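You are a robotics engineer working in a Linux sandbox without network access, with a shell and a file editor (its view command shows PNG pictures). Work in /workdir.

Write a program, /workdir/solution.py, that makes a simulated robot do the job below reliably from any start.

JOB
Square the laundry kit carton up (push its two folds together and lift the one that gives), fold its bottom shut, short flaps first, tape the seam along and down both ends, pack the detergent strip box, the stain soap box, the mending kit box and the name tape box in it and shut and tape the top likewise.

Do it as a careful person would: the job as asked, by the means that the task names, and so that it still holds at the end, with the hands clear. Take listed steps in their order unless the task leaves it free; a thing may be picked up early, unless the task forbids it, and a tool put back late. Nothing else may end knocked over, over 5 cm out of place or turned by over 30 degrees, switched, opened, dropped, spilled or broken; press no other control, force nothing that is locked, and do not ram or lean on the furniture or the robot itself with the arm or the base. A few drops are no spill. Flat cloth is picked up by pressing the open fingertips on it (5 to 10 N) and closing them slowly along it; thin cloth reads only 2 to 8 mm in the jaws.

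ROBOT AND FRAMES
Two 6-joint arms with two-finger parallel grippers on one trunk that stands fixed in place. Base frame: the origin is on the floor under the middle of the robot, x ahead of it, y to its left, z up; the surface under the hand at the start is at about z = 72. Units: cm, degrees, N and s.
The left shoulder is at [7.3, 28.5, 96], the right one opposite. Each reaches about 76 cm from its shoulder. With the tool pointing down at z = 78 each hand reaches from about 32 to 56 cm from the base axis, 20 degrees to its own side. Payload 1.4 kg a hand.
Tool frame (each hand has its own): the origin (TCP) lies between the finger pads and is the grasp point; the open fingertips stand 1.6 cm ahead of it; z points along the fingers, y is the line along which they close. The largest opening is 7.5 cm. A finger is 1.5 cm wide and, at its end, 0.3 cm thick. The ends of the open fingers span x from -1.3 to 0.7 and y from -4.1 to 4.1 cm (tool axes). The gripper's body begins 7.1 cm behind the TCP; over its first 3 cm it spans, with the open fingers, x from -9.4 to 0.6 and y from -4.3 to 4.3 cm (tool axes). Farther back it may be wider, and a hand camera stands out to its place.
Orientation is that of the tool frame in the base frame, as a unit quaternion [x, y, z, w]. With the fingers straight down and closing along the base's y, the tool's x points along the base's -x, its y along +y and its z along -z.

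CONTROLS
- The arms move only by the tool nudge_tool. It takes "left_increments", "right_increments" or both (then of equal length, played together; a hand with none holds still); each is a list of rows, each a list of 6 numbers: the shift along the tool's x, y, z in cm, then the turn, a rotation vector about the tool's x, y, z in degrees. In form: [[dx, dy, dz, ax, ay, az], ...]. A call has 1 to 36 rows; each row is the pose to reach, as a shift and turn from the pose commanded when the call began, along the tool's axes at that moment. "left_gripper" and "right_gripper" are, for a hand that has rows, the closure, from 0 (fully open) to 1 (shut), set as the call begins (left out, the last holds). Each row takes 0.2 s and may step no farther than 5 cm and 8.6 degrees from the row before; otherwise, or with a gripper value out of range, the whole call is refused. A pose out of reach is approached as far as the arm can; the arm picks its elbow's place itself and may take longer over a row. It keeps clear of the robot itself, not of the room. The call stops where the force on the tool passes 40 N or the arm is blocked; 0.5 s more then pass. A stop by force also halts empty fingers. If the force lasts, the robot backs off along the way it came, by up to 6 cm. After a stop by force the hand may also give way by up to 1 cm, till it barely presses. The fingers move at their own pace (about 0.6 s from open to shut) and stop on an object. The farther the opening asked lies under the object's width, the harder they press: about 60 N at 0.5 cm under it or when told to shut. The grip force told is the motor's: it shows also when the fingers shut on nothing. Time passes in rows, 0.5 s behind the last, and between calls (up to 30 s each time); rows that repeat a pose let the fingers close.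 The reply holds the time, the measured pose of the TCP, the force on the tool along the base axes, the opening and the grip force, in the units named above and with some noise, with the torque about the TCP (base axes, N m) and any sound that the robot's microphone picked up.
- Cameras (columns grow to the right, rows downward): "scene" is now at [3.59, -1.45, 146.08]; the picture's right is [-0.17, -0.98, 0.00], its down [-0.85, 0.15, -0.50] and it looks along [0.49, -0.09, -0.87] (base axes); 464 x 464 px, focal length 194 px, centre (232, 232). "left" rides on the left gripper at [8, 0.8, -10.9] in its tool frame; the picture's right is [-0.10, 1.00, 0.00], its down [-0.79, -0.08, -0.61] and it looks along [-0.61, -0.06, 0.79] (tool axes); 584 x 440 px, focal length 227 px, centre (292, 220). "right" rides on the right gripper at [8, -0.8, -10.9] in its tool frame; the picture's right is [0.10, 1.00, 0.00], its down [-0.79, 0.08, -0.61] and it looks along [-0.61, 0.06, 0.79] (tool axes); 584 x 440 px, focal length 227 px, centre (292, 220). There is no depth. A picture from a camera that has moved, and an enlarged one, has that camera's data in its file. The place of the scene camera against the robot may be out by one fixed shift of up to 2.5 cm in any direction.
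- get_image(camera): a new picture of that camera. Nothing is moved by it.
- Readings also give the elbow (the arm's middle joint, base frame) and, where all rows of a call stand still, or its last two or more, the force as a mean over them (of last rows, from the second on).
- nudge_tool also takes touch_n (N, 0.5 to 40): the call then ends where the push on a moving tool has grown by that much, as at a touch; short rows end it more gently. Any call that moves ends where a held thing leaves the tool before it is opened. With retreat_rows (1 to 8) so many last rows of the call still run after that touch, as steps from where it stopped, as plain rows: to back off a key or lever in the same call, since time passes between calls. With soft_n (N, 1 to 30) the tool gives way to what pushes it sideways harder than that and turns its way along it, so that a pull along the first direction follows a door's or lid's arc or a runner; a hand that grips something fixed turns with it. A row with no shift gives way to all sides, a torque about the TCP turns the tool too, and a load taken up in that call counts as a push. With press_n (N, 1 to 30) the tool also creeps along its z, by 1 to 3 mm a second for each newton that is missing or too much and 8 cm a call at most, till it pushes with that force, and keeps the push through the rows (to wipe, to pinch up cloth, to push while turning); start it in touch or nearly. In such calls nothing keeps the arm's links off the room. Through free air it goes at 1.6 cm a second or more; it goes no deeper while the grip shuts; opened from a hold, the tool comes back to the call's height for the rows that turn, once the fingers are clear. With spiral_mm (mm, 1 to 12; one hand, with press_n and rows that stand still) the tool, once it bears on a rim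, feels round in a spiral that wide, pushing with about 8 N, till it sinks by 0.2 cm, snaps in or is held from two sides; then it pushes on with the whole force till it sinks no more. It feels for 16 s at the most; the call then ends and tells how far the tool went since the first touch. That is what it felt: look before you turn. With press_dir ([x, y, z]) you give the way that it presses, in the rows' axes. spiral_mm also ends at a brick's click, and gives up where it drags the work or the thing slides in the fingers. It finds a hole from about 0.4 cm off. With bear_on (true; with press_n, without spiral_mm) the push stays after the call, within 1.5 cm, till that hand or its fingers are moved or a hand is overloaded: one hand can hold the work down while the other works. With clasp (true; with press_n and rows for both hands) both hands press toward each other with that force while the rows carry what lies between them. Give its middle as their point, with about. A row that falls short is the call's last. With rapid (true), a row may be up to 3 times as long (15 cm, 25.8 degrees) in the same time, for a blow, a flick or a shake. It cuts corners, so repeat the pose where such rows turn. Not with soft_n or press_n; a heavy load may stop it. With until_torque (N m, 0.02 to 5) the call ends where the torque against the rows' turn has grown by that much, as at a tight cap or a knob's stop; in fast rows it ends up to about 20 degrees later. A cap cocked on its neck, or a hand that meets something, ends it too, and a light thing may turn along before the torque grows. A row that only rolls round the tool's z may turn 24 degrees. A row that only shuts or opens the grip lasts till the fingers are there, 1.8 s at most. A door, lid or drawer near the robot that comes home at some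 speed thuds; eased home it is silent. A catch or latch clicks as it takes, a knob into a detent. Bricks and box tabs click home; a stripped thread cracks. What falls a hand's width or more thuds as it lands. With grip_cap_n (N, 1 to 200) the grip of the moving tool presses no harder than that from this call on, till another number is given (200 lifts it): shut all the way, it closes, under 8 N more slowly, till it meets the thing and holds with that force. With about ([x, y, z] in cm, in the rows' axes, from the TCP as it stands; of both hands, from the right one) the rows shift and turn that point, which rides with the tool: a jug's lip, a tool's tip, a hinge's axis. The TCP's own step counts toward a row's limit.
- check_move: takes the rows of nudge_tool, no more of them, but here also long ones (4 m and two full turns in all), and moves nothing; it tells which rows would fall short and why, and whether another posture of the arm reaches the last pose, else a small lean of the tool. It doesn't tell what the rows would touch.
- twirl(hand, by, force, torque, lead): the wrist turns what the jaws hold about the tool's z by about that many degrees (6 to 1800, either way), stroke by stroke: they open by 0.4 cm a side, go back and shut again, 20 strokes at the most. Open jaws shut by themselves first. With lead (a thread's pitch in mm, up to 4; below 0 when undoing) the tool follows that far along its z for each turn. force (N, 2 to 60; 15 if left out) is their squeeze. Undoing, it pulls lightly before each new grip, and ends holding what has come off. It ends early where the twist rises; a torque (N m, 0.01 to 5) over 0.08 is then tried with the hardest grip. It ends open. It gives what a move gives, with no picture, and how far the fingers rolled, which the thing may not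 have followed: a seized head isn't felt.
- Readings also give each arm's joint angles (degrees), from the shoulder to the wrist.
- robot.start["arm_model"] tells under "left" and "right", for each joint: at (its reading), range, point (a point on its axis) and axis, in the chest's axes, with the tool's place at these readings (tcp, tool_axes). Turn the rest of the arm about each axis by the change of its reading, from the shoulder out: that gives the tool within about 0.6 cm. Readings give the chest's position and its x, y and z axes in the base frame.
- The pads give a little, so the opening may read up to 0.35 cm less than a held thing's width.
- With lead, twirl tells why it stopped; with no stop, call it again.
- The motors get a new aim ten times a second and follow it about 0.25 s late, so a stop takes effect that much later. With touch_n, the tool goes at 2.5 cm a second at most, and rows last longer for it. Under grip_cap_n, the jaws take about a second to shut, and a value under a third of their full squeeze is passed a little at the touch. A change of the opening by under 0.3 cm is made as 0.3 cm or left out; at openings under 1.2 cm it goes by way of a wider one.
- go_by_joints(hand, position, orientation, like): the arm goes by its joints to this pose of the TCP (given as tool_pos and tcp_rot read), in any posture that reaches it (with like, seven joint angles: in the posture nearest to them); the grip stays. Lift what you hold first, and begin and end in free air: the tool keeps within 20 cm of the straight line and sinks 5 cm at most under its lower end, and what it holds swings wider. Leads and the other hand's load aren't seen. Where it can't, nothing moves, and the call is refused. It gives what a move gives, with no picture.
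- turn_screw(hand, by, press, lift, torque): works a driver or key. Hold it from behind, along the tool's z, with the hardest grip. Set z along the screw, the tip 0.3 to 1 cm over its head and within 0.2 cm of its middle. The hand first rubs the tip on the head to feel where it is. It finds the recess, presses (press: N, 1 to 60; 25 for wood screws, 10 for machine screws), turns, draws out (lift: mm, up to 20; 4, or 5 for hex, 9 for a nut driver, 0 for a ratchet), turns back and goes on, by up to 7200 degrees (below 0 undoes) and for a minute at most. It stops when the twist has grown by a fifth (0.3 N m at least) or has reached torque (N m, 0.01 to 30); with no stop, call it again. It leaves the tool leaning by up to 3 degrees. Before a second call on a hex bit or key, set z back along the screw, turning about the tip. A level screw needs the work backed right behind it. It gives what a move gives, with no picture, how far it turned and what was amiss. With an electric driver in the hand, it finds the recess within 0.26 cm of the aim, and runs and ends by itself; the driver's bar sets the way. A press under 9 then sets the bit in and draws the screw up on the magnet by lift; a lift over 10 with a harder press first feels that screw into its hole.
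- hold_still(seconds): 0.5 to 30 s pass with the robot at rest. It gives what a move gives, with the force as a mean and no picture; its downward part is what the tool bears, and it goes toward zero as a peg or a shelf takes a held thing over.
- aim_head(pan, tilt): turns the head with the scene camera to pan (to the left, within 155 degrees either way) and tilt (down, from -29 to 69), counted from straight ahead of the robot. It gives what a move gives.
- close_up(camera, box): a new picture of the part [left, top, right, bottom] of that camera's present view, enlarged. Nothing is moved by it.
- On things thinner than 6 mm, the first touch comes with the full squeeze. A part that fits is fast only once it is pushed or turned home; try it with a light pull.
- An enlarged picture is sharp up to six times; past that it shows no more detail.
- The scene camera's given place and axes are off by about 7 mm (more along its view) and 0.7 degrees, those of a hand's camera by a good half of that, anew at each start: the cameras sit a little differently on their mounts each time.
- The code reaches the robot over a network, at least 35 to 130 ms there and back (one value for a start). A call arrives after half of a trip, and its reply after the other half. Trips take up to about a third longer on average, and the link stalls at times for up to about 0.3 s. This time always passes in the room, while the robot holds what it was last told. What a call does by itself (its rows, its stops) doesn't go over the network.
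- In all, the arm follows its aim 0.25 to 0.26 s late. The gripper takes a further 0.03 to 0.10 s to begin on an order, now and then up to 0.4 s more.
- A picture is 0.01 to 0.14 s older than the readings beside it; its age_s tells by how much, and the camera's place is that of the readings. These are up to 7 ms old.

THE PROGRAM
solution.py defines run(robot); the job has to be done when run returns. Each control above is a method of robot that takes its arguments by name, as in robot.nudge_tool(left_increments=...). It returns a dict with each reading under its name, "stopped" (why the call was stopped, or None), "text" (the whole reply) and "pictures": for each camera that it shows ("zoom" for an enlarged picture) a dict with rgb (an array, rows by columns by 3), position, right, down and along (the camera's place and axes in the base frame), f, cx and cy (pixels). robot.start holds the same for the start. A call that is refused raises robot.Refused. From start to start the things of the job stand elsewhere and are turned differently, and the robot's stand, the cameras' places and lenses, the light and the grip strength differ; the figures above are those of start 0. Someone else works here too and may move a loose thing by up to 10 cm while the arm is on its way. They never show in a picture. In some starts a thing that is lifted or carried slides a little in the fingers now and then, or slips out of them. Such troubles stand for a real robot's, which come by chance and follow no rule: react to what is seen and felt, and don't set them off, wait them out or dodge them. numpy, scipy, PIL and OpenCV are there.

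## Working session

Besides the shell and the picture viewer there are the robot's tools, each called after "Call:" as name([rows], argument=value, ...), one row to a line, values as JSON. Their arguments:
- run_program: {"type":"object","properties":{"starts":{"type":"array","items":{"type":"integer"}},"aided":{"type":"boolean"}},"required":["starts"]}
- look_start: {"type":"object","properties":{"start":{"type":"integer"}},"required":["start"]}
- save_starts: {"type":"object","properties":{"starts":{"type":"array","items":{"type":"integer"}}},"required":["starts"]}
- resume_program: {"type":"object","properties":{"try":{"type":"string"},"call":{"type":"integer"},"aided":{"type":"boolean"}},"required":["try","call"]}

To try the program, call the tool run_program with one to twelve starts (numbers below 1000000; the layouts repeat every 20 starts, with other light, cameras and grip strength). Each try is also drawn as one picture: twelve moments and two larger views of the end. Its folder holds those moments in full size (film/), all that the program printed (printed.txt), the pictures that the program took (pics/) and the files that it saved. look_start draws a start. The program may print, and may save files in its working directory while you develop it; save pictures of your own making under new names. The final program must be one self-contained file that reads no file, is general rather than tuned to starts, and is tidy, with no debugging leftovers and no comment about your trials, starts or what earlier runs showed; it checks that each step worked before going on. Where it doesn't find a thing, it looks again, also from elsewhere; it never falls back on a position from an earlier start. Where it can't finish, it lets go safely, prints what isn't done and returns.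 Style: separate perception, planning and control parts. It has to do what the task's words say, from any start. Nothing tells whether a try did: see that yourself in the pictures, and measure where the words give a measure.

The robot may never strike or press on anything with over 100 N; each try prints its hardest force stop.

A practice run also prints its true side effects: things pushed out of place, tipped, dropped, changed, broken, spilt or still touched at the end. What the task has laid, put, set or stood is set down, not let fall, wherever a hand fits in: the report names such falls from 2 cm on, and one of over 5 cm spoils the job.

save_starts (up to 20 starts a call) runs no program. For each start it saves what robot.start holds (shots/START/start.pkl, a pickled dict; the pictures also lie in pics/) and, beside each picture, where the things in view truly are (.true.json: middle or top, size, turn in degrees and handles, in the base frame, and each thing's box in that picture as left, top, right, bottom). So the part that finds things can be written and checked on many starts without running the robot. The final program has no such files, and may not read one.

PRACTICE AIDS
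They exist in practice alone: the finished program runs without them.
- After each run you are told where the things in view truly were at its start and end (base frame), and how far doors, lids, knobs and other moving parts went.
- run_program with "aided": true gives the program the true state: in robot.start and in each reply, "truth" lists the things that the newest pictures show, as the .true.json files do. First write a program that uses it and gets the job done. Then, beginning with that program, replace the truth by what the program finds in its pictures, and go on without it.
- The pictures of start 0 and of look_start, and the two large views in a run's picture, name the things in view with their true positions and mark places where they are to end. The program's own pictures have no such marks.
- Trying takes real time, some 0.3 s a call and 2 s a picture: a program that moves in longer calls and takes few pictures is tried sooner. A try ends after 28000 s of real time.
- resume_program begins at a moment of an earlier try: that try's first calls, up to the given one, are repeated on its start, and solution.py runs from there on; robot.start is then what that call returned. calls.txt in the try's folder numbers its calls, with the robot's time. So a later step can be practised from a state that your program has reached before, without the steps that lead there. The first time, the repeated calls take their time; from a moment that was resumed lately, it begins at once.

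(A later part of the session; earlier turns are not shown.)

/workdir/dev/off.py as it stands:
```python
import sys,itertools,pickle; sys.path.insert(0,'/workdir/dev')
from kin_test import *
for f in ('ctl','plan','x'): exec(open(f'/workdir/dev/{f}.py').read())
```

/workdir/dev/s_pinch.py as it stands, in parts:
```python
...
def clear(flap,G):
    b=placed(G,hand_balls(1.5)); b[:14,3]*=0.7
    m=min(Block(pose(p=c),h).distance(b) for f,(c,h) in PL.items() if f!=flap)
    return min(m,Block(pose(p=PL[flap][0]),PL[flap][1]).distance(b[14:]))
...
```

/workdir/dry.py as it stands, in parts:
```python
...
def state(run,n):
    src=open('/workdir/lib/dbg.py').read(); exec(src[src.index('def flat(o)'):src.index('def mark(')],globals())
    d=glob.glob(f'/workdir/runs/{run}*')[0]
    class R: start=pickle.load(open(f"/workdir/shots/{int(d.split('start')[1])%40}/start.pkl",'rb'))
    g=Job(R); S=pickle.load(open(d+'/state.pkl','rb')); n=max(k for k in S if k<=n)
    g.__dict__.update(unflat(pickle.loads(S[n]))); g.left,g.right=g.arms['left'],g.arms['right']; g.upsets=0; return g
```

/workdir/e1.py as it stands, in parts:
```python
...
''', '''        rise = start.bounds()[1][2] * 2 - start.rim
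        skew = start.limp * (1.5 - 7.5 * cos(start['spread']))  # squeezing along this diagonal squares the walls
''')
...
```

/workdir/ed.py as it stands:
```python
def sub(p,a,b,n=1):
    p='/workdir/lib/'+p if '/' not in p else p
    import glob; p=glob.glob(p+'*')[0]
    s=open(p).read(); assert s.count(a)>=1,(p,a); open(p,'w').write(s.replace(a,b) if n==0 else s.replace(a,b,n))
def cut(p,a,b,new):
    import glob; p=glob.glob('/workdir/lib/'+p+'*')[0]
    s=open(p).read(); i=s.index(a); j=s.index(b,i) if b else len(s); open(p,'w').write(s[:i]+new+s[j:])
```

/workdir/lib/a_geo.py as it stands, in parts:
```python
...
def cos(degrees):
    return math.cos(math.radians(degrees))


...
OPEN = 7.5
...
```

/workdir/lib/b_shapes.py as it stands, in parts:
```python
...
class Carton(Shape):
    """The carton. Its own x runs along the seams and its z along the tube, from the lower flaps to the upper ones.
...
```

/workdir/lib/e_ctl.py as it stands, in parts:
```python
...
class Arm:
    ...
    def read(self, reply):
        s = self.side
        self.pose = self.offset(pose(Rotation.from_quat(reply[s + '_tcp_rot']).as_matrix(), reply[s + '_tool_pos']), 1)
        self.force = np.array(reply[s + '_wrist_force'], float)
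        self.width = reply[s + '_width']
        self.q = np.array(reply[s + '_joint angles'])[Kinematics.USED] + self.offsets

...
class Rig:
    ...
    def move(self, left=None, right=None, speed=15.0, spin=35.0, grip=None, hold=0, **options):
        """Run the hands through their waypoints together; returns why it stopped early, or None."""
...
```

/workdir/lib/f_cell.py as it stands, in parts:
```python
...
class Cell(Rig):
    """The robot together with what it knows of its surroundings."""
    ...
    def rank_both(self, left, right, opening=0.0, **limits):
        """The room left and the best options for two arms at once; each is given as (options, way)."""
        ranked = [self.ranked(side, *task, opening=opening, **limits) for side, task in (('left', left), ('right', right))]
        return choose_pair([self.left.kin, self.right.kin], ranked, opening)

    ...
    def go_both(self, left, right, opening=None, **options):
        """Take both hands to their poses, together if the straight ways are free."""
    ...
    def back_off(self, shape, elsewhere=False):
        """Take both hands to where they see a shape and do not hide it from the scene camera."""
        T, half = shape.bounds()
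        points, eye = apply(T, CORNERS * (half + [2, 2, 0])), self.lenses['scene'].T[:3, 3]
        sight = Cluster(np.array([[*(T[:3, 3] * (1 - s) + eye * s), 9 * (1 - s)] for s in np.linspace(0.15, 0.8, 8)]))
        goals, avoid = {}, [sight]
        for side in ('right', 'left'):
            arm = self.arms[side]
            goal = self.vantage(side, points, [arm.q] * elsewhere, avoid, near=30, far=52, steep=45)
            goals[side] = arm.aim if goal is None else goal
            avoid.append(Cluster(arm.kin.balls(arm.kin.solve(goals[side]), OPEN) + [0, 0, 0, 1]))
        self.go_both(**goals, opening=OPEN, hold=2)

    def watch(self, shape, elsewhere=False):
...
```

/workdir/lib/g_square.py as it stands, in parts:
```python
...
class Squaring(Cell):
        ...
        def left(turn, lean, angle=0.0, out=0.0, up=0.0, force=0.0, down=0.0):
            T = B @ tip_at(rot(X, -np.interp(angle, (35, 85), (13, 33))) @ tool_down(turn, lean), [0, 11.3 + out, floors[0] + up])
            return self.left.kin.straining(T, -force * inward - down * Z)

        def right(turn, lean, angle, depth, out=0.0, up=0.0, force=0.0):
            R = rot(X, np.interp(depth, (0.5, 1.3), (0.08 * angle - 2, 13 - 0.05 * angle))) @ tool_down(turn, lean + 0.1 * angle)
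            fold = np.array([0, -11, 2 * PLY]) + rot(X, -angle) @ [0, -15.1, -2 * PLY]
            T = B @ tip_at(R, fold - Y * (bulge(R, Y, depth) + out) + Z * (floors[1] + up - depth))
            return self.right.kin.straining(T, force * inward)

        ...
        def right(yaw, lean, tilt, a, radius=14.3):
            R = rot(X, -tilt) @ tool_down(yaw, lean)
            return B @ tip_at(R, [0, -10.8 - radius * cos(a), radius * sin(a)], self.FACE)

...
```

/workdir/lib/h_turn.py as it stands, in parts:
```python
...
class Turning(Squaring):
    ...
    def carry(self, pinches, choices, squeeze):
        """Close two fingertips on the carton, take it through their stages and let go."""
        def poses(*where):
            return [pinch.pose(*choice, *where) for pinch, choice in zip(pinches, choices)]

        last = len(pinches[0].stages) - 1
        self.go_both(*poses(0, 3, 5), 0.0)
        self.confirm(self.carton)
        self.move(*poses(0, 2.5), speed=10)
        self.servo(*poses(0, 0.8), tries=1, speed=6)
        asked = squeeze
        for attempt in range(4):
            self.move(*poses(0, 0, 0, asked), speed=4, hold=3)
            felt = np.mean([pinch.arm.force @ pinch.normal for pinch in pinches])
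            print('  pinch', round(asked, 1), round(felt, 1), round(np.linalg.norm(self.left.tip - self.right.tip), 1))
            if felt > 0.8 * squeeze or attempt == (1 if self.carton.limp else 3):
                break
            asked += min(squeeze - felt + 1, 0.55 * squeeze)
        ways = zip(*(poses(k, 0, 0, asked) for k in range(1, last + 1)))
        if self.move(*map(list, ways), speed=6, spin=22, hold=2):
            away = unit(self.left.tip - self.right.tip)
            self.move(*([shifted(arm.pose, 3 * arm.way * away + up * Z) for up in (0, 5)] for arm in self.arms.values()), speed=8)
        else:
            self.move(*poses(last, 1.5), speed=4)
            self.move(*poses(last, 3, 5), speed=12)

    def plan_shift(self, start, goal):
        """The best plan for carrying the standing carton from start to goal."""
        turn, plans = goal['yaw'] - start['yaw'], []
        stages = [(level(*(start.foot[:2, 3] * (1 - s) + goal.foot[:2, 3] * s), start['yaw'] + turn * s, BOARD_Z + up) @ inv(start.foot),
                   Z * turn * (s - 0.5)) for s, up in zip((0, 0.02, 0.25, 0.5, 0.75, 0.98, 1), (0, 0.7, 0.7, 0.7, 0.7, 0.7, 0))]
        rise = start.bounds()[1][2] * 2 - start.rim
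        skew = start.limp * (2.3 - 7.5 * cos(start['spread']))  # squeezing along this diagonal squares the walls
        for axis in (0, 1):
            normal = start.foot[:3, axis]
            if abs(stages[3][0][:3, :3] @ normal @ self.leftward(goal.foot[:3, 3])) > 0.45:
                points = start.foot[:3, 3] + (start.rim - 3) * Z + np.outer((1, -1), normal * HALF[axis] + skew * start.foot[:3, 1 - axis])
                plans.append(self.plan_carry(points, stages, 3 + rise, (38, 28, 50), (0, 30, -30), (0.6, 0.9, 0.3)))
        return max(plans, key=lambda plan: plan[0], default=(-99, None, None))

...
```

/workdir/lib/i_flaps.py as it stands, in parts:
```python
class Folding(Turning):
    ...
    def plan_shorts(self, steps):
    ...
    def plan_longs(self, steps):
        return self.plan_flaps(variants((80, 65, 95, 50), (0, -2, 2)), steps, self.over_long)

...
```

```bash
cd /workdir; python3 - <<'EOF'
from ed import *
sub('h_', "skew = start.limp * (1.5 - 7.5" if False else "skew = start.limp * (2.3 - 7.5 * cos(start['spread']))  # squeezing along this diagonal squares the walls", "skew = start.limp * (np.clip(0.6 - 0.025 * turn, 0, 1.5) - 7.5 * cos(start['spread']))  # this diagonal keeps the walls square")
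sub('h_', "if felt > 0.8 * squeeze or attempt == (1 if self.carton.limp else 3):", "if felt > 0.8 * squeeze or attempt == 3 or self.carton.limp:")
sub('f_', "        self.go_both(**goals, opening=OPEN, hold=2)\n", """        self.go_both(**goals, hold=2)
        if min(self.left.width, self.right.width) < OPEN - 0.5:
            self.move(self.left.aim, self.right.aim, grip={side: OPEN for side, arm in self.arms.items() if arm.load is None}, hold=2)
""")
EOF
./mkj x3; cat dry.py; cat > t1.py <<'EOF'
exec(open('dry.py').read())
g=state('108_start34',73)
res=[]
def pb(self,left,right,least=-.5,**lim):
    r=self.rank_both(left,right,**lim); res.append(r[0]); return r[1:]
Cell.plan_both=pb
for xy in ((36.5,-9),(33,-5),(38,-13),(33,-13),(40,-5)):
    s=f'{xy} '
    for yaw in range(-54,20,8):
        g.carton=Carton(*xy,yaw,'stilts'); res.clear()
        g.plan_shorts(((13.9,10,36),(13.5,5.85,36))+g.SHORT); g.plan_longs(g.LONG); g.plan_longs(((4.4,10.5,42),(4.4,6,42))+g.SPLAY)
        s+=f' {yaw}:'+'/'.join(f'{max(r,-9):.1f}' for r in res)
    print(s,flush=True)
EOF
time python3 t1.py
```

```text
exec(open('/workdir/off.py').read())
for f in sorted(glob.glob('/workdir/lib/[g-m]_*.py')): exec(open(f).read())
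def layout(s,cls):
    class R: start=pickle.load(open(f'/workdir/shots/{s}/start.pkl','rb'))
    T={}
    for k in (s,s+20):
      for f in glob.glob(f'/workdir/shots/{k}/pics/*.true.json'):
        j=json.load(open(f)); j=j if isinstance(j,list) else j.get('things',j)
        for t in j: T[t['name']]=t
    g=cls(R); b=T['black work board']; g.board=Board(*b['centre'][:2],b['yaw']+90); g.margin=0
    g.gun=Gun(*apply(g.board.foot,[4.05,-32.05,0])[:2],g.board['yaw'])
    g.packets={n:Packet(*T[n]['centre'][:2],T[n]['yaw'],n) for n in Packet.KINDS if n in T}
    x,y,_=apply(g.board.foot,[-1,1,0]); g.carton=Carton(x,y,g.board['yaw']+90,'lying')
    return g
def state(run,n):
    src=open('/workdir/lib/dbg.py').read(); exec(src[src.index('def flat(o)'):src.index('def mark(')],globals())
    d=glob.glob(f'/workdir/runs/{run}*')[0]
    class R: start=pickle.load(open(f"/workdir/shots/{int(d.split('start')[1])%40}/start.pkl",'rb'))
    g=Job(R); S=pickle.load(open(d+'/state.pkl','rb')); n=max(k for k in S if k<=n)
    g.__dict__.update(unflat(pickle.loads(S[n]))); g.left,g.right=g.arms['left'],g.arms['right']; g.upsets=0; return g
(36.5, -9)  -54:1.4/-9.0/1.9 -46:1.4/-0.0/4.0 -38:1.4/3.2/4.0 -30:1.4/3.2/4.0 -22:1.4/3.6/4.0 -14:1.4/3.9/4.0 -6:1.4/3.8/4.0 2:1.3/3.6/4.0 10:0.7/3.5/4.0 18:-0.4/3.2/4.0
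(33, -5)  -54:1.4/0.5/3.6 -46:1.4/2.6/4.0 -38:1.4/3.2/3.9 -30:1.4/3.2/4.0 -22:1.4/3.6/4.0 -14:1.4/3.9/4.0 -6:1.4/3.9/4.0 2:1.4/3.8/4.0 10:1.4/3.6/4.0 18:0.8/3.5/4.0
(38, -13)  -54:1.4/-9.0/-9.0 -46:1.4/-9.0/1.6 -38:1.4/0.1/4.0 -30:1.4/3.2/4.0 -22:1.4/3.6/4.0 -14:1.4/3.6/4.0 -6:1.2/3.6/4.0 2:1.4/3.5/4.0 10:0.2/3.2/4.0 18:-1.2/3.2/4.0
(33, -13)  -54:1.4/-9.0/3.2 -46:1.4/1.8/4.0 -38:1.4/3.2/4.0 -30:1.4/3.6/4.0 -22:1.4/3.6/4.0 -14:1.4/3.6/4.0 -6:1.4/3.6/4.0 2:1.4/3.5/4.0 10:1.1/3.2/4.0 18:-0.6/3.2/4.0
(40, -5)  -54:1.4/-9.0/-1.1 -46:1.4/-9.0/3.2 -38:1.4/1.9/4.0 -30:1.4/3.2/4.0 -22:1.4/3.2/4.0 -14:1.4/3.6/4.0 -6:0.7/3.9/4.0 2:1.1/3.6/4.0 10:0.1/3.6/4.0 18:-0.6/3.2/4.0
real	0m14.993s
user	0m15.085s
sys	0m0.056s
```

```bash
cd /workdir; ls; wc -l lib/*.py; cat mkj
```

```text
cam.pkl
dev
dry.py
e1.py
ed.py
lib
lib_bak10
lib_bak11
lib_bak12
lib_bak13
mk
mk.sh
mkj
mont.py
off.py
pics
runs
sh.py
shots
solution.py
start0
t.py
t1.py
t2.py
t_az.py
t_cam.py
t_cam2.py
t_cam3.py
t_first.py
t_fl.py
t_gun.py
t_spot.py
t_su.py
t_things.py
tr.py
v
   247 lib/a_geo.py
   136 lib/b_shapes.py
   339 lib/c_see.py
   142 lib/d_room.py
   149 lib/dbg.py
   199 lib/e_ctl.py
   323 lib/f_cell.py
   142 lib/g_square.py
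   220 lib/h_turn.py
   148 lib/i_flaps.py
   160 lib/j_tape.py
   204 lib/k_pack.py
   104 lib/m_job.py
    26 lib/x1.py
     9 lib/x2.py
    15 lib/x3.py
     2 lib/x4.py
  2565 total
#!/bin/bash
cd /workdir; ./mk a_ b_ c_ d_ e_ f_ g_ h_ i_ j_ k_ m_ dbg ${1:-x4}
```

```bash
cd /workdir; cat lib/a_geo.py lib/b_shapes.py
```

```text
import itertools
import math
import re

import cv2
import numpy as np
from scipy.spatial.transform import Rotation

# ======================================================================================
# Geometry (cm, degrees; a pose is a 4 x 4 matrix)
# ======================================================================================

X, Y, Z = np.eye(3)


def unit(v):
    v = np.asarray(v, float)
    return v / np.linalg.norm(v, axis=-1, keepdims=True)


def sin(degrees):
    return math.sin(math.radians(degrees))


def cos(degrees):
    return math.cos(math.radians(degrees))


def wrapped(degrees, period=360.0):
    return (degrees + period / 2) % period - period / 2


def spun(vector):
    """Rotation matrix of a rotation vector."""
    return cv2.Rodrigues(np.radians(np.asarray(vector, float)))[0]


def rot(axis, degrees):
    return spun(np.asarray(axis, float) * degrees)


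def rotvec(R):
    return Rotation.from_matrix(R).as_rotvec(degrees=True)


def squared(R):
    """The rotation nearest to a matrix."""
    u, _, vt = np.linalg.svd(R)
    return u @ vt


def pose(R=None, p=(0, 0, 0)):
    T = np.eye(4)
    if R is not None:
        T[:3, :3] = R
    T[:3, 3] = p
    return T


def level(x, y, yaw, z):
    return pose(rot(Z, yaw), (x, y, z))


def heading(v):
    return math.degrees(math.atan2(v[1], v[0]))


def inv(T):
    return pose(T[:3, :3].T, -T[:3, :3].T @ T[:3, 3])


def apply(T, points):
    return np.asarray(points, float) @ T[:3, :3].T + T[:3, 3]


def shifted(T, v):
    return pose(T[:3, :3], T[:3, 3] + np.asarray(v, float))


def turned(T, axis, degrees, about):
    R, about = rot(axis, degrees), np.asarray(about, float)
    return pose(R, about - R @ about) @ T


def between(A, B, s):
    return pose(A[:3, :3] @ spun(rotvec(A[:3, :3].T @ B[:3, :3]) * s), A[:3, 3] * (1 - s) + B[:3, 3] * s)


def gap(A, B):
    """Distance and angle between two poses."""
    turn = (np.sum(A[:3, :3] * B[:3, :3]) - 1) / 2
    return float(np.linalg.norm(A[:3, 3] - B[:3, 3])), math.degrees(math.acos(min(1.0, max(-1.0, turn))))


# ======================================================================================
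# The robot's shape and kinematics
# ======================================================================================

TIP = np.array([-0.3, 0, 1.6])
OPEN = 7.5
FINGER = np.array([[-0.3, 0.2, 1.1, 0.5], [-0.5, 0.5, -1.2, 1.0], [-2.6, 0.7, -2.8, 1.0], [-0.6, 0.9, -4.2, 1.3],
                   [-5.0, 1.0, -5.3, 1.3], [-8.3, 1.2, -7.2, 1.4], [-0.6, 1.2, -6.8, 1.4]])
PALM = np.array([[-1.8, 2.2, -8.8, 2.3], [-1.8, -2.2, -8.8, 2.3], [-7.0, 2.2, -8.8, 2.3], [-7.0, -2.2, -8.8, 2.3],
                 [-4.4, 0, -12.5, 3.2], [-4.4, 0, -17.0, 3.6], [1.5, 0, -12.6, 1.0], [5.0, 0, -12.4, 1.0],
                 [8.7, 0, -12.0, 1.7]])
SHUT = np.vstack([np.linspace([x0, y0 * side, 1.6], [x1, y1 * side, -7.1], 18)
                  for side in (1, -1) for x0, x1, y0, y1 in ((0.7, 0.6, 0.3, 2.0), (-1.0, -9.4, 0.3, 2.8))])
FINGER_ENDS = 8
HAND_BALLS = 2 * len(FINGER) + len(PALM)


def hand_balls(opening):
    """Balls (x, y, z, radius) that fill the hand, the fingers' ends first."""
    finger = FINGER + [0, opening / 2, 0, 0]
    return np.vstack([np.stack([finger, finger * [1, -1, 1, 1]], 1).reshape(-1, 4), PALM])


def limbs(balls):
    """An arm's balls in convex groups; the first three are what its own camera sees of it."""
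    return [balls[0:14:2], balls[1:14:2], balls[14:20], balls[20:23], balls[[19, 23, 24, 25]], balls[25:30], balls[29:32]]


def placed(T, balls):
    centres = balls[:, :3] @ np.swapaxes(T[..., :3, :3], -1, -2) + T[..., None, :3, 3]
    return np.concatenate([centres, np.broadcast_to(balls[:, 3:], centres.shape[:-1] + (1,))], -1)


def tool_down(yaw=0.0, lean=0.0, tilt=0.0):
    """Tool axes pointing down, the fingers leant forward and tilted to the left, then turned by yaw."""
    return rot(Z, yaw) @ rot(X, tilt) @ rot(Y, 180 - lean)


def leant(yaw, lean, toward):
    """Tool axes pointing down and turned by yaw, the fingers then leant toward a heading."""
    return rot(rot(Z, toward) @ Y, -lean) @ tool_down(yaw)


def bulge(R, toward, height):
    """How far the shut fingers stand out beyond their tip, toward a wall that rises `height` above the tip."""
    points = (SHUT - TIP) @ R.T
    return float((points[points[:, 2] <= max(height, 1.0)] @ toward).max())


def tip_at(R, p, tip=TIP):
    return pose(R, np.asarray(p, float) - R @ tip)


class Kinematics:
    """One arm in the base frame: yaw, three pitches, wrist yaw and roll. Takes arrays of postures and poses."""
    USED = [0, 1, 3, 4, 5, 6]
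    STRAIGHT = np.array([0.0, 0.0, 90.0, 0.0, 90.0, 0.0])
    STRETCHED = 37.5  # the elbow's least angle
    STIFFNESS = np.array([3.5, 4.5, 4.5, 0.28, 0.27, 0.13])  # N m per degree

    def __init__(self, model, chest):
        self.range = np.array(model['range'], float)[self.USED]
        self.range[2, 0] = self.STRETCHED
        self.anchor(np.array(model['at'])[self.USED], np.array(model['point'])[self.USED] + chest,
                    unit([model['axis'][i] for i in self.USED]),
                    pose(squared(np.array(model['tool_axes']).T), np.array(model['tcp']) + chest))
        self.anchor(self.STRAIGHT, *self.chain(self.STRAIGHT))
        p, a = self.points, self.axes
        self.base, self.shoulder = p[0, :2], np.array([p[1, 0] - p[0, 0], p[1, 2]])
        self.upper, self.fore = (np.linalg.norm((p[i + 1] - p[i])[::2]) for i in (1, 2))
        self.fore_rise = math.atan2(p[3, 2] - p[2, 2], p[3, 0] - p[2, 0])
        self.wrist = p[4, 0] - p[3, 0]
        self.wrist_in_tool = apply(inv(self.home), [p[4, 0], p[3, 1], p[3, 2]])
        self.signs = np.sign([a[0, 2], a[4, 2], a[5, 0]])
        shoulder, elbow, wrist = (np.array([p[i, 0], p[0, 1], p[i, 2]]) for i in (1, 2, 3))
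        root = np.array([elbow[0], elbow[1], wrist[2]])
        self.links = [(3, np.array([[*(wrist + self.wrist * X + 5.5 * Z), 3.6], [*(wrist + 2 * X + 2 * Z), 3.8]])),
                      (2, np.array([[*(wrist + (root - wrist) * s), r]
                                    for s, r in ((0, 4.0), (0.25, 4.6), (0.5, 5.4), (0.75, 6.0), (1, 6.8))])),
                      (1, np.array([[*elbow, 7.2], [*((elbow + shoulder) / 2), 5.5]]))]

    def anchor(self, at, points, axes, home):
        self.at, self.points, self.axes, self.home = at, points, axes, home
        self.skew = np.array([np.cross(np.eye(3), axis) for axis in axes])

    def motions(self, q):
        """How each link has moved from the anchor posture."""
        a = np.radians(np.asarray(q, float) - self.at)[..., None, None]
        R = np.eye(3) + np.sin(a) * self.skew + (1 - np.cos(a)) * (self.skew @ self.skew)
        M = np.zeros(R.shape[:-2] + (4, 4))
        M[..., :3, :3], M[..., :3, 3], M[..., 3, 3] = R, self.points - (R @ self.points[..., None])[..., 0], 1
        for i in range(1, 6):
            M[..., i, :, :] = M[..., i - 1, :, :] @ M[..., i, :, :]
        return M

    def chain(self, q):
        """A point on each joint's axis, the axes and the tool's pose in one posture."""
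        M = self.motions(q)
        points = (M[:, :3, :3] @ self.points[..., None])[..., 0] + M[:, :3, 3]
        return points, (M[:, :3, :3] @ self.axes[..., None])[..., 0], M[5] @ self.home

    def forward(self, q):
        return self.motions(q)[..., 5, :, :] @ self.home

    def solve(self, T, farthest=np.inf):
        """Joint angles (elbow up, limits ignored); not a number where a pose is out of reach."""
        T = np.asarray(T, float)
        w = T[..., :3, :3] @ self.wrist_in_tool + T[..., :3, 3]
        dx, dy = w[..., 0] - self.base[0], w[..., 1] - self.base[1]
        yaw = np.arctan2(dy, dx)
        c, s = np.cos(yaw), np.sin(yaw)
        (xa, xb, xc), (za, zb, zc) = ((c * T[..., 0, i] + s * T[..., 1, i], c * T[..., 1, i] - s * T[..., 0, i],
                                       T[..., 2, i]) for i in (0, 2))
        pitch, side = np.arctan2(-zc, za), np.arcsin(np.clip(zb, -1, 1))
        cp, sp = np.cos(pitch), np.sin(pitch)
        roll = np.arctan2(xb * np.cos(side) - (xa * cp - xc * sp) * np.sin(side), -(xa * sp + xc * cp))
        r, h = np.hypot(dx, dy) - self.wrist * cp - self.shoulder[0], w[..., 2] + self.wrist * sp - self.shoulder[1]
        d = np.minimum(np.hypot(r, h), farthest)
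        r, h = r * d / np.hypot(r, h), h * d / np.hypot(r, h)
        with np.errstate(invalid='ignore'):
            lift = np.arctan2(h, r) + np.arccos((self.upper ** 2 + d * d - self.fore ** 2) / (2 * self.upper * d))
            lift = (lift + np.pi / 2) % (2 * np.pi) - np.pi / 2
            shoulder = np.pi / 2 - lift
            elbow = self.fore_rise - np.arctan2(h - self.upper * np.sin(lift), r - self.upper * np.cos(lift)) - shoulder
            bend = (pitch - shoulder - elbow + np.pi) % (2 * np.pi) - np.pi
        a, b, c = self.signs
        return self.STRAIGHT + np.degrees(np.stack([a * yaw, shoulder, elbow, bend, b * side, c * roll], -1))

    def margin(self, q):
        """Degrees left to the nearest joint limit."""
        return np.nan_to_num(np.minimum(q - self.range[:, 0], self.range[:, 1] - q).min(-1), nan=-180.0)

    def reachable(self, T):
        """Poses, each replaced by one near it if it lies beyond the arm's limits."""
        points = self.chain([0, 0, self.range[2, 0] + 1, 0, 90, 0])[0]
        q = np.clip(self.solve(T, np.linalg.norm((points[3] - points[1])[::2])), self.range[:, 0] + 1, self.range[:, 1] - 1)
        return np.where(((self.margin(self.solve(T)) > 1) | np.isnan(q).any(-1))[..., None, None], T, self.forward(np.nan_to_num(q)))

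    def balls(self, q, opening=0.0, load=None):
        """Balls that fill the hand, the arm and what it holds."""
        M = self.motions(np.nan_to_num(q))
        tool = M[..., 5, :, :] @ self.home
        parts = [placed(tool, hand_balls(opening))] + [placed(M[..., i, :, :], balls) for i, balls in self.links]
        return np.concatenate(parts + ([] if load is None else [placed(tool, load)]), -2)

    def straining(self, T, force, point=TIP):
        """The pose to command so that the soft arm stands at T and pushes with a force at a point of the tool."""
        q = self.solve(T)
        if np.isnan(q).any():
            return T
        points, axes, tool = self.chain(q)
        torques = np.cross(axes, apply(T, point) - points) @ np.asarray(force, float) / 100
        return self.forward(q + torques / self.STIFFNESS) @ inv(tool) @ T


# ======================================================================================
# The things of the job, as models made of boxes
# ======================================================================================

BOARD_Z = 72.9
HALF = np.array([11.36, 7.86])    # half the carton's outer length and width
PLY, WALL, FLAP = 0.18, 5.05, 7.7  # half the card's thickness, half a wall's height, a flap's length
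CORNERS = np.array(list(itertools.product((-1, 1), repeat=3)))


class Shape:
    """A thing with named parameters, the first three of which are its place and turn on the board."""
    COLOURS = ()
    SPACING = 1.2

    def __init__(self, x, y, yaw, **others):
        self.values = dict(x=x, y=y, yaw=yaw, **others)

    def __getitem__(self, name):
        return self.values[name]

    def changed(self, **values):
        twin = object.__new__(type(self))
        twin.__dict__.update(self.__dict__, values={**self.values, **values})
        return twin

    @property
    def foot(self):
        return level(self['x'], self['y'], self['yaw'], BOARD_Z)

    def parts(self):
        """The poses and half sizes of its boxes."""
        raise NotImplementedError

    def corners(self):
        T, half = self.parts()
        return ((CORNERS * half[:, None]) @ np.swapaxes(T[:, :3, :3], 1, 2) + T[:, None, :3, 3]).reshape(-1, 3)

    def rings(self):
        """Round outlines: (part, height over the part's middle, radius)."""
        return []

    def bounds(self):
        """The pose and half sizes of an upright box round it."""
        corners = apply(inv(self.foot), self.corners())
        low, high = corners.min(0), corners.max(0)
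        return self.foot @ pose(p=(low + high) / 2), (high - low) / 2


class Board(Shape):
    """The black face of the work board; x points away from the robot."""
    COLOURS = ('dark',)
    SPACING = 2.5

    def parts(self):
        return (self.foot @ pose(p=[0, 0, -0.01]))[None], np.array([[16.5, 43.5, 0.01]])


class Carton(Shape):
    """The carton. Its own x runs along the seams and its z along the tube, from the lower flaps to the upper ones.

    `stance` is 'lying' (on a long wall), 'stilts' (on its open lower flaps) or 'upright' (on the shut ones).
    `spread` is the angle between its walls; a flap's angle is 0 when open and 90 when shut."""
    name, COLOURS = 'carton', ('card',)
    UPPER, LOWER = ('short+', 'long+', 'short-', 'long-'), ('foot short+', 'foot long+', 'foot short-', 'foot long-')

    def __init__(self, x, y, yaw, stance, **angles):
        super().__init__(x, y, yaw, **{'spread': 90.0, **dict.fromkeys(self.UPPER + self.LOWER, 0.0), **angles})
        self.stance = stance

    @property
    def frame(self):
        if self.stance == 'lying':
            return self.foot @ pose(rot(X, 90), [0, 0, 7.5 * sin(self['spread']) + 2 * PLY])
        return shifted(self.foot, Z * (WALL + (FLAP if self.stance == 'stilts' else PLY)))

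    @property
    def limp(self):
        """Whether it stands with no shut flaps to keep it square; it then yields toward a greater spread."""
        return self.stance == 'stilts' and min(self['short+'], self['short-']) < 80

    @property
    def rim(self):
        """The height of the upper long flaps' hinges over the board."""
        return self.frame[2, 3] + WALL - BOARD_Z

    def parts(self):
        c, s = cos(self['spread']), sin(self['spread'])
        middle = np.array([[11, 0, 0], [-7.5 * c, 7.5 * s, 0], [-11, 0, 0], [7.5 * c, -7.5 * s, 0]])
        out = np.array([[s, c, 0], [0, 1, 0], [-s, -c, 0], [0, -1, 0]])
        along, middle, up = np.cross(out, Z), middle + PLY * out, np.tile(Z, (4, 1))
        T = np.tile(np.eye(4), (3, 4, 1, 1))
        T[0, :, :3] = np.stack([along, out, up, middle], -1)
        for i, (names, end) in enumerate(((self.UPPER, 1), (self.LOWER, -1)), 1):
            angle = np.radians([self[name] for name in names])[:, None]
            way = end * up * np.cos(angle) - out * np.sin(angle)
            hinge = middle + end * up * np.array([[WALL - 0.4], [WALL]] * 2)
            T[i, :, :3] = np.stack([along, np.cross(way, along), way, hinge + way * FLAP / 2], -1)
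        half = [[7.6, PLY, WALL], [11.1, PLY, WALL]] * 2 + [[7.2, PLY, FLAP / 2], [10.7, PLY, FLAP / 2]] * 4
        return self.frame @ T.reshape(-1, 4, 4), np.array(half)


class Packet(Shape):
    """One of the small boxes; x runs along it, and `up` tells which of its length, width and height points up."""
    SPACING = 0.6
    KINDS = {'detergent strip box': ((12.0, 5.5, 2.8), 'teal'), 'stain soap box': ((8.5, 5.2, 3.0), 'yellow'),
             'mending kit box': ((8.0, 5.0, 2.2), 'red'), 'name tape box': ((9.0, 3.4, 2.4), 'blue')}

    def __init__(self, x, y, yaw, name, up=2):
        super().__init__(x, y, yaw)
        size, colour = self.KINDS[name]
        self.name, self.up, self.half, self.COLOURS = name, up, np.append(np.delete(size, up), size[up]) / 2, (colour,)

    def parts(self):
        return shifted(self.foot, Z * self.half[2])[None], self.half[None]


class Gun(Shape):
    """The tape gun on its side. The origin is under the roll's middle and x points from the handle to the roller."""
    name, COLOURS = 'tape gun', ('red', 'amber')
    SPACING = 0.8
    MIDDLE = 2.9
    ROLLER = np.array([10.7, -6.0, MIDDLE])
    HANDLE = np.array([-12.35, -2.6, MIDDLE])
    BALLS = np.array([[-17.5, -2.6, 2.9, 1.7], [-14, -2.6, 2.9, 1.7], [-10.5, -2.6, 2.9, 1.7], [-6, -3.5, 1, 2.2],
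                      [10.7, -6, 1.5, 1.6], [10.7, -6, 4.3, 1.6], [5, -4, 1.2, 2.5], [5, -4, 4.3, 2.0], [9.5, -3, 2.9, 2]] +
                     [[3 * cos(a), 3 * sin(a), 2.9, 3.4] for a in range(0, 360, 60)])

    def parts(self):
        T = np.array([self.foot @ pose(p=self.HANDLE), self.foot @ pose(p=[0, 0, self.MIDDLE])])
        return T, np.array([[6.4, 1.15, 1.3], [3.9, 3.9, 2.4]])

    def rings(self):
        return [(1, 2.45, 5.45), (1, 2.5, 3.8)]
```

```bash
cd /workdir; cat lib/d_room.py lib/e_ctl.py
```

```text
# ======================================================================================
# Planning: free space and routes
# ======================================================================================

class Block:
    """An obstacle: a box with a pose and half sizes."""

    def __init__(self, T, half):
        self.T, self.back, self.half = T, inv(T), np.asarray(half, float)

    def distance(self, balls):
        d = np.abs(apply(self.back, balls[..., :3])) - self.half
        outside = np.sqrt((np.maximum(d, 0) ** 2).sum(-1))
        return (outside + np.minimum(d.max(-1), 0) - balls[..., 3]).min(-1)


class Cluster:
    """An obstacle made of balls."""

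    def __init__(self, balls):
        self.balls = balls

    def distance(self, balls):
        p, q = balls[..., :3], self.balls[:, :3]
        d = np.sqrt(np.maximum((p * p).sum(-1)[..., None] + (q * q).sum(-1) - 2 * p @ q.T, 0))
        return ((d - self.balls[:, 3]).min(-1) - balls[..., 3]).min(-1)


def apart(a, b):
    """The least distance between two sets of balls, posture by posture."""
    d = np.linalg.norm(a[..., :, None, :3] - b[..., None, :, :3], axis=-1)
    return (d - a[..., :, None, 3] - b[..., None, :, 3]).min((-1, -2))


PLATFORM = Block(pose(p=[3.25, 0, 86.9]), [12.5, 42.0, 3.0])
MAST = Block(pose(p=[0, 0, 120]), [4, 4, 31])


def fences(board, margin=0.0):
    """The arms stay over the board: clear of the walls off its ends and of what stands behind it."""
    slope = pose(rot(Y, 17), [19.5, 0, 0]) @ pose(p=[20, 0, 10])
    return [Block(board @ pose(p=[0, 106, 30]), [150, 50 + margin, 100]), Block(board @ pose(p=[0, -106, 30]), [150, 50 + margin, 100]),
            Block(board @ slope, [20, 34, 18])]


def room(kin, q, opening=0.0, avoid=(), touch=(), load=None):
    """For postures, the least of: cm to any obstacle, and fifths of the degrees to a joint limit or to the wrist's dead point.

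    The fingers' ends and the load may meet the board and what is named in `touch`."""
    balls = kin.balls(q, opening, load)
    bulk = balls[..., FINGER_ENDS:balls.shape[-2] - (0 if load is None else len(load)), :]
    limits = np.minimum(kin.margin(q), 70 - np.abs(np.nan_to_num(q)[..., 4] - kin.STRAIGHT[4]))
    least = np.minimum(limits / 5, (bulk[..., 2] - bulk[..., 3]).min(-1) - BOARD_Z + 1)
    least = np.minimum(least, Cluster(np.array([[*kin.base, z, 6.0] for z in (92, 96)])).distance(balls[..., :HAND_BALLS + 4, :]))
    for obstacle in (PLATFORM, MAST, *avoid):
        least = np.minimum(least, obstacle.distance(balls))
    for obstacle in touch:
        least = np.minimum(least, obstacle.distance(bulk) + 1)
    return least


def route(kin, start, goal, opening, avoid, load=None, wanted=3.0):
    """Postures through which an arm gets from start to goal in straight lines of its joints, and the room left."""
    ends = room(kin, np.array([start, goal]), opening, avoid, load=load)
    reach = np.array([0.7, 0.6, 0.5, 0.35, 0.35, 0.2])

    def rate(ways, steps):
        s = np.linspace(0, 1, steps + 1)[1:, None]
        q = np.concatenate([ways[:, i, None] * (1 - s) + ways[:, i + 1, None] * s for i in range(ways.shape[1] - 1)], 1)
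        away = [np.linalg.norm((q - end) * reach, axis=-1) for end in (start, goal)]
        needed = np.minimum(wanted, np.minimum(*(e - 0.3 + 0.25 * np.maximum(d - 3, 0) for e, d in zip(ends, away))))
        lack = (needed - room(kin, q, opening, avoid, load=load)).max(1)
        return lack, np.linalg.norm(np.diff(ways, axis=1) * reach, axis=-1).sum(1)

    best = straight = np.linspace(start, goal, 4)
    (lack,), (length,) = rate(best[None], 10)
    if lack <= 0:
        return best[::3], wanted
    chance = np.random.default_rng(0)
    for spread in (0.5, 1.0, 1.0, 1.6, 0, 0):
        ways = np.tile(best, (60, 1, 1))
        if lack > 0 and spread:
            shake = (chance.normal(size=(60, 1, 6)) + chance.normal(size=(60, 2, 6)) * 0.6) * [14, 16, 16, 20, 14, 22]
            ways[:, 1:3] = np.clip(best[1:3] + shake * spread, kin.range[:, 0] + 16, kin.range[:, 1] - 16)
        else:
            ways += (straight - best) * chance.uniform(size=ways.shape) ** 3
        lacks, lengths = rate(ways, 10)
        costs = np.maximum(lacks, 0) * 60 + lengths
        i = np.argmin(costs)
        if costs[i] < max(lack, 0) * 60 + length:
            best, lack, length = ways[i], lacks[i], lengths[i]
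    return best, wanted - max(lack, 0)


def variants(*axes):
    """All combinations of some lists of values, each with a cost that grows with how late its values are listed."""
    return [(0.2 * sum(i for i, _ in combination), tuple(value for _, value in combination))
            for combination in itertools.product(*map(enumerate, axes))]


def choose(kin, options, poses_of, opening=0.0, avoid=(), touch=(), load=None, enough=4.0):
    """Options (cost, choice) with their merit and postures, best first; merit is the room left less the cost."""
    q = kin.solve(np.array([poses_of(*choice) for _, choice in options]))
    merit = np.full(len(options), -99.0)
    able = kin.margin(q).min(1) > -10
    if able.any():
        merit[able] = np.minimum(room(kin, q[able], opening, avoid, touch, load).min(1), enough)
    order = np.argsort(np.array([cost for cost, _ in options]) - merit)
    return [(merit[i] - options[i][0], merit[i], options[i][1], q[i]) for i in order]


def choose_pair(kins, ranked, opening=0.0, keep=14):
    """Of both hands' ranked options, the two that leave the most room, also to each other."""
    heads = [[(merit, left, choice, kin.balls(q, opening)) for merit, left, choice, q in options[:keep]]
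             for kin, options in zip(kins, ranked)]
    pairs = []
    for a, b in itertools.product(*heads):
        free = apart(a[3], b[3]).min() - 0.5
        pairs.append((min(a[0], b[0], free) + 0.2 * (a[0] + b[0]), min(a[1], b[1], free), a[2], b[2]))
    return max(pairs, key=lambda pair: pair[0])[1:]


def vantages(kin, mount, lens, points, avoid, near=22.0, far=42.0, steep=60.0):
    """Postures from which a hand's camera sees some points, and how good each is; `lens` is a view of that camera."""
    chance, n = np.random.default_rng(1), 9000
    azimuth, roll = chance.uniform(0, 2 * np.pi, (2, n, 1))
    rise, distance = np.radians(chance.uniform(30, 89, (n, 1))), chance.uniform(near, far, (n, 1))
    ray = np.hstack([np.cos(azimuth) * np.cos(rise), np.sin(azimuth) * np.cos(rise), -np.sin(rise)])
    side = unit(np.cross(ray, Z))
    side = side * np.cos(roll) + np.cross(ray, side) * np.sin(roll)
    T = np.tile(np.eye(4), (n, 1, 1))
    T[:, :3, :3] = np.stack([np.cross(side, ray), side, ray], -1) @ Rotation.from_rotvec(Y * chance.uniform(0.2, 0.45, (n, 1))).as_matrix()
    T[:, :3, 3] = points.mean(0) - ray * distance - T[:, :3, :3] @ mount[:3, 3]
    q = kin.solve(T)
    able = np.flatnonzero(kin.margin(q) > 10)
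    able = able[room(kin, q[able], OPEN, avoid) > 2] if len(able) else able
    seen = np.array([np.mean(lens.look_up(lens.clear, lens.project(points, eye)) *
                             ~hidden(eye[:3, 3], points, PLATFORM.T[None], PLATFORM.half[None] + 1)) for eye in T[able] @ mount])
    merit = 10 * seen - 0.05 * np.abs(np.degrees(rise[able, 0]) - steep) - 0.04 * distance[able, 0]
    return q[able], merit + (np.minimum(room(kin, q[able], OPEN, avoid), 4.5) if len(able) else 0)


# ======================================================================================
# Control
# ======================================================================================

class Failed(Exception):
    """A step could not be done."""


class Upset(Failed):
    """A step has to be begun afresh: a thing was moved, has slipped or was in the way."""


class Arm:
    """One arm's state. Its poses are the true ones: `offsets` is what its joints stand off their readings."""

    def __init__(self, side, start):
        self.side, self.way = side, 1 if side == 'left' else -1
        self.kin = Kinematics(start['arm_model'][side], np.array(start['chest position']))
        self.offsets, self.busy, self.astray = np.zeros(6), False, False
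        self.held, self.hold, self.load = None, None, None  # the thing as it lay, the hand's pose on it, balls that fill it
        self.read(start)
        self.aim = self.pose.copy()
        self.mount = inv(self.pose) @ camera_pose(start['pictures'][side])

    def offset(self, T, sign):
        q = self.kin.solve(T)
        moved = self.kin.forward(np.nan_to_num(q) + sign * self.offsets)
        return np.where(np.isnan(q).any(-1)[..., None, None], T, moved)

    def calibrate(self, offsets, mount):
        aim, now = self.offset(np.array([self.aim, self.pose]), -1)
        self.kin.range = self.kin.range + offsets[:, None]
        self.offsets, self.q, self.mount = self.offsets + offsets, self.q + offsets, self.mount @ mount
        self.aim, self.pose = self.offset(np.array([aim, now]), 1)

    def read(self, reply):
        s = self.side
        self.pose = self.offset(pose(Rotation.from_quat(reply[s + '_tcp_rot']).as_matrix(), reply[s + '_tool_pos']), 1)
        self.force = np.array(reply[s + '_wrist_force'], float)
        self.width = reply[s + '_width']
        self.q = np.array(reply[s + '_joint angles'])[Kinematics.USED] + self.offsets

    @property
    def tip(self):
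        return apply(self.pose, TIP)

    def balls(self):
        return self.kin.balls(self.q, self.width, self.load)


class Rig:
    """The robot, commanded by absolute poses."""

    def __init__(self, robot):
        self.robot = robot
        self.left, self.right = Arm('left', robot.start), Arm('right', robot.start)
        self.arms = {'left': self.left, 'right': self.right}
        self.reply = robot.start
        self.heard = []

    def other(self, side):
        return self.right if side == 'left' else self.left

    def call(self, name, **arguments):
        reply = getattr(self.robot, name)(**arguments)
        if 'left_tool_pos' in reply:
            self.reply = reply
            for arm in self.arms.values():
                arm.read(reply)
        if reply.get('heard'):
            self.heard.append(str(reply['heard']))
        return reply

    def jump(self, side, aim):
        """Send an arm in free air to a near pose by its joints; False if that is refused."""
        arm = self.arms[side]
        told = arm.offset(aim, -1)
        try:
            self.call('go_by_joints', hand=side, position=told[:3, 3].tolist(),
                      orientation=Rotation.from_matrix(told[:3, :3]).as_quat().tolist(), like=self.reply[side + '_joint angles'])
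        except self.robot.Refused:
            return False
        arm.aim, arm.astray = aim, False
        return True

    def settle(self, side):
        """After a stop, tell an arm in free air its aim afresh, so that the steps that follow count from a known pose."""
        arm = self.arms[side]
        if arm.astray or (arm.load is None and gap(arm.aim, arm.pose)[0] > 2.2):
            if not self.jump(side, arm.kin.reachable(shifted(arm.pose, 0.5 * Z))):
                arm.aim = arm.pose.copy()

    def wait(self, seconds):
        self.call('hold_still', seconds=seconds)

    def move(self, left=None, right=None, speed=15.0, spin=35.0, grip=None, hold=0, **options):
        """Run the hands through their waypoints together; returns why it stopped early, or None."""
        paths = {side: [self.arms[side].aim, *self.arms[side].kin.reachable(np.reshape(way, (-1, 4, 4)))]
                 for side, way in (('left', left), ('right', right)) if way is not None}
        legs = max(len(path) for path in paths.values())
        paths = {side: path + [path[-1]] * (legs - len(path)) for side, path in paths.items()}
        rows = {side: [] for side in paths}
        for i in range(1, legs):
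            gaps = [gap(path[i - 1], path[i]) for path in paths.values()]
            n = max(1, math.ceil(max(max(d / min(0.2 * speed, 4.5), a / min(0.2 * spin, 8.0)) for d, a in gaps) - 1e-6))
            for side, path in paths.items():
                rows[side] += [between(path[i - 1], path[i], (k + 1) / n) for k in range(n)]
        rows = {side: way + [way[-1]] * hold for side, way in rows.items()}
        total = len(next(iter(rows.values())))
        size = math.ceil(total / math.ceil(total / 36))
        for first in range(0, total, size):
            why = self.play({side: way[first:first + size] for side, way in rows.items()}, grip or {}, options)
            if why:
                return why
        return None

    def reach(self, **arguments):
        """A move that has to get through."""
        if self.move(**arguments):
            raise Upset('an arm was held up')

    def play(self, rows, grip, options):
        arguments = dict(options)
        for side, way in rows.items():
            told = self.arms[side].offset(np.array([self.arms[side].aim] + way), -1)
            for i in range(1, len(told)):
                excess = max(np.divide(gap(told[i - 1], told[i]), (4.9, 8.5)))
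                if excess > 1:
                    told[i] = between(told[i - 1], told[i], 1 / excess)
                    way[i - 1] = self.arms[side].offset(told[i], 1)
            steps = inv(told[0]) @ told[1:]
            arguments[side + '_increments'] = np.hstack([steps[:, :3, 3], rotvec(steps[:, :3, :3])]).round(3).tolist()
            if side in grip:
                arguments[side + '_gripper'] = float(np.clip(1 - grip[side] / OPEN, 0, 1))
        reply = self.call('nudge_tool', **arguments)
        short = [key for key in reply if 'out of reach' in key]
        if short:
            self.wait(0.6)
        for side, way in rows.items():
            arm = self.arms[side]
            if any(side in key for key in short):
                arm.aim, arm.astray = arm.pose.copy(), True
            elif reply['stopped']:
                arm.aim, arm.astray = self.aim_after_stop(arm, [arm.aim] + way, reply['stopped']), True
            else:
                arm.aim = way[-1]
        for arm in self.arms.values():
            gone = f'({arm.side} hand): the held thing left' in str(reply['stopped'])
            if arm.load is not None and (gone or arm.width < 1.0):
                arm.load = None
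                raise Upset(f'the {arm.held.name} has slipped out of the fingers')
        return reply['stopped'] or (str(reply[short[0]]) if short else None)

    @staticmethod
    def aim_after_stop(arm, rows, why):
        """After a touch the command lies on the rows, as far along as the tool got; else it lies at the tool."""
        if "on the row's line" not in why:
            return arm.pose.copy()
        last = min(int(re.search(r'row (\d+)', why).group(1)), len(rows) - 1)
        near = [between(rows[i], rows[i + 1], s) for i in range(max(0, last - 4), last) for s in np.linspace(0, 1, 21)]
        return min(near, key=lambda T: np.hypot(*np.multiply(gap(T, arm.pose), (1, 0.1))))

    def servo(self, left=None, right=None, tries=3, within=0.3, limit=22.0, sideways=False, **options):
        """Bring the soft arms to poses by adding their present lag to the command; True when they got there."""
        goals = {side: T for side, T in (('left', left), ('right', right)) if T is not None}
        for _ in range(tries):
            aims = {}
            for side, T in goals.items():
                arm = self.arms[side]
                lag = arm.aim[:3, 3] - arm.pose[:3, 3]
                if sideways:
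                    lag[2] = np.clip(lag[2], -0.8, 1.2)
                aims[side] = pose(arm.aim[:3, :3] @ arm.pose[:3, :3].T @ T[:3, :3], T[:3, 3] + lag)
            if self.move(**aims, **options):
                return False
            misses = [self.arms[side].tip - apply(T, TIP) for side, T in goals.items()]
            if max(np.linalg.norm(miss[:2] if sideways else miss) for miss in misses) < within:
                return True
            if max(np.linalg.norm(self.arms[side].force) for side in goals) > limit:
                break
        return False

    def march(self, left=None, right=None, limit=16.0):
        """Push through waypoints one by one, making up for the arms' lag; False if that took too much force."""
        ways = {side: way for side, way in (('left', left), ('right', right)) if way is not None}
        for goals in zip(*ways.values()):
            self.servo(**dict(zip(ways, goals)), tries=2, within=0.6, limit=limit, sideways=True, speed=4)
            if self.reply['stopped'] or max(np.linalg.norm(self.arms[side].force) for side in ways) > limit:
                return False
        return True

    def follow(self, side, postures, goal, **options):
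        """Move one arm along straight lines of its joints to a pose."""
        kin, way = self.arms[side].kin, []
        for a, b in zip(postures, postures[1:]):
            way += list(kin.forward(np.linspace(a, b, int(np.abs(b - a).max() / 5.5) + 2)[1:]))
        return self.move(**{side: way[:-1] + [goal]}, **{'speed': 22, 'spin': 42, **options})
```

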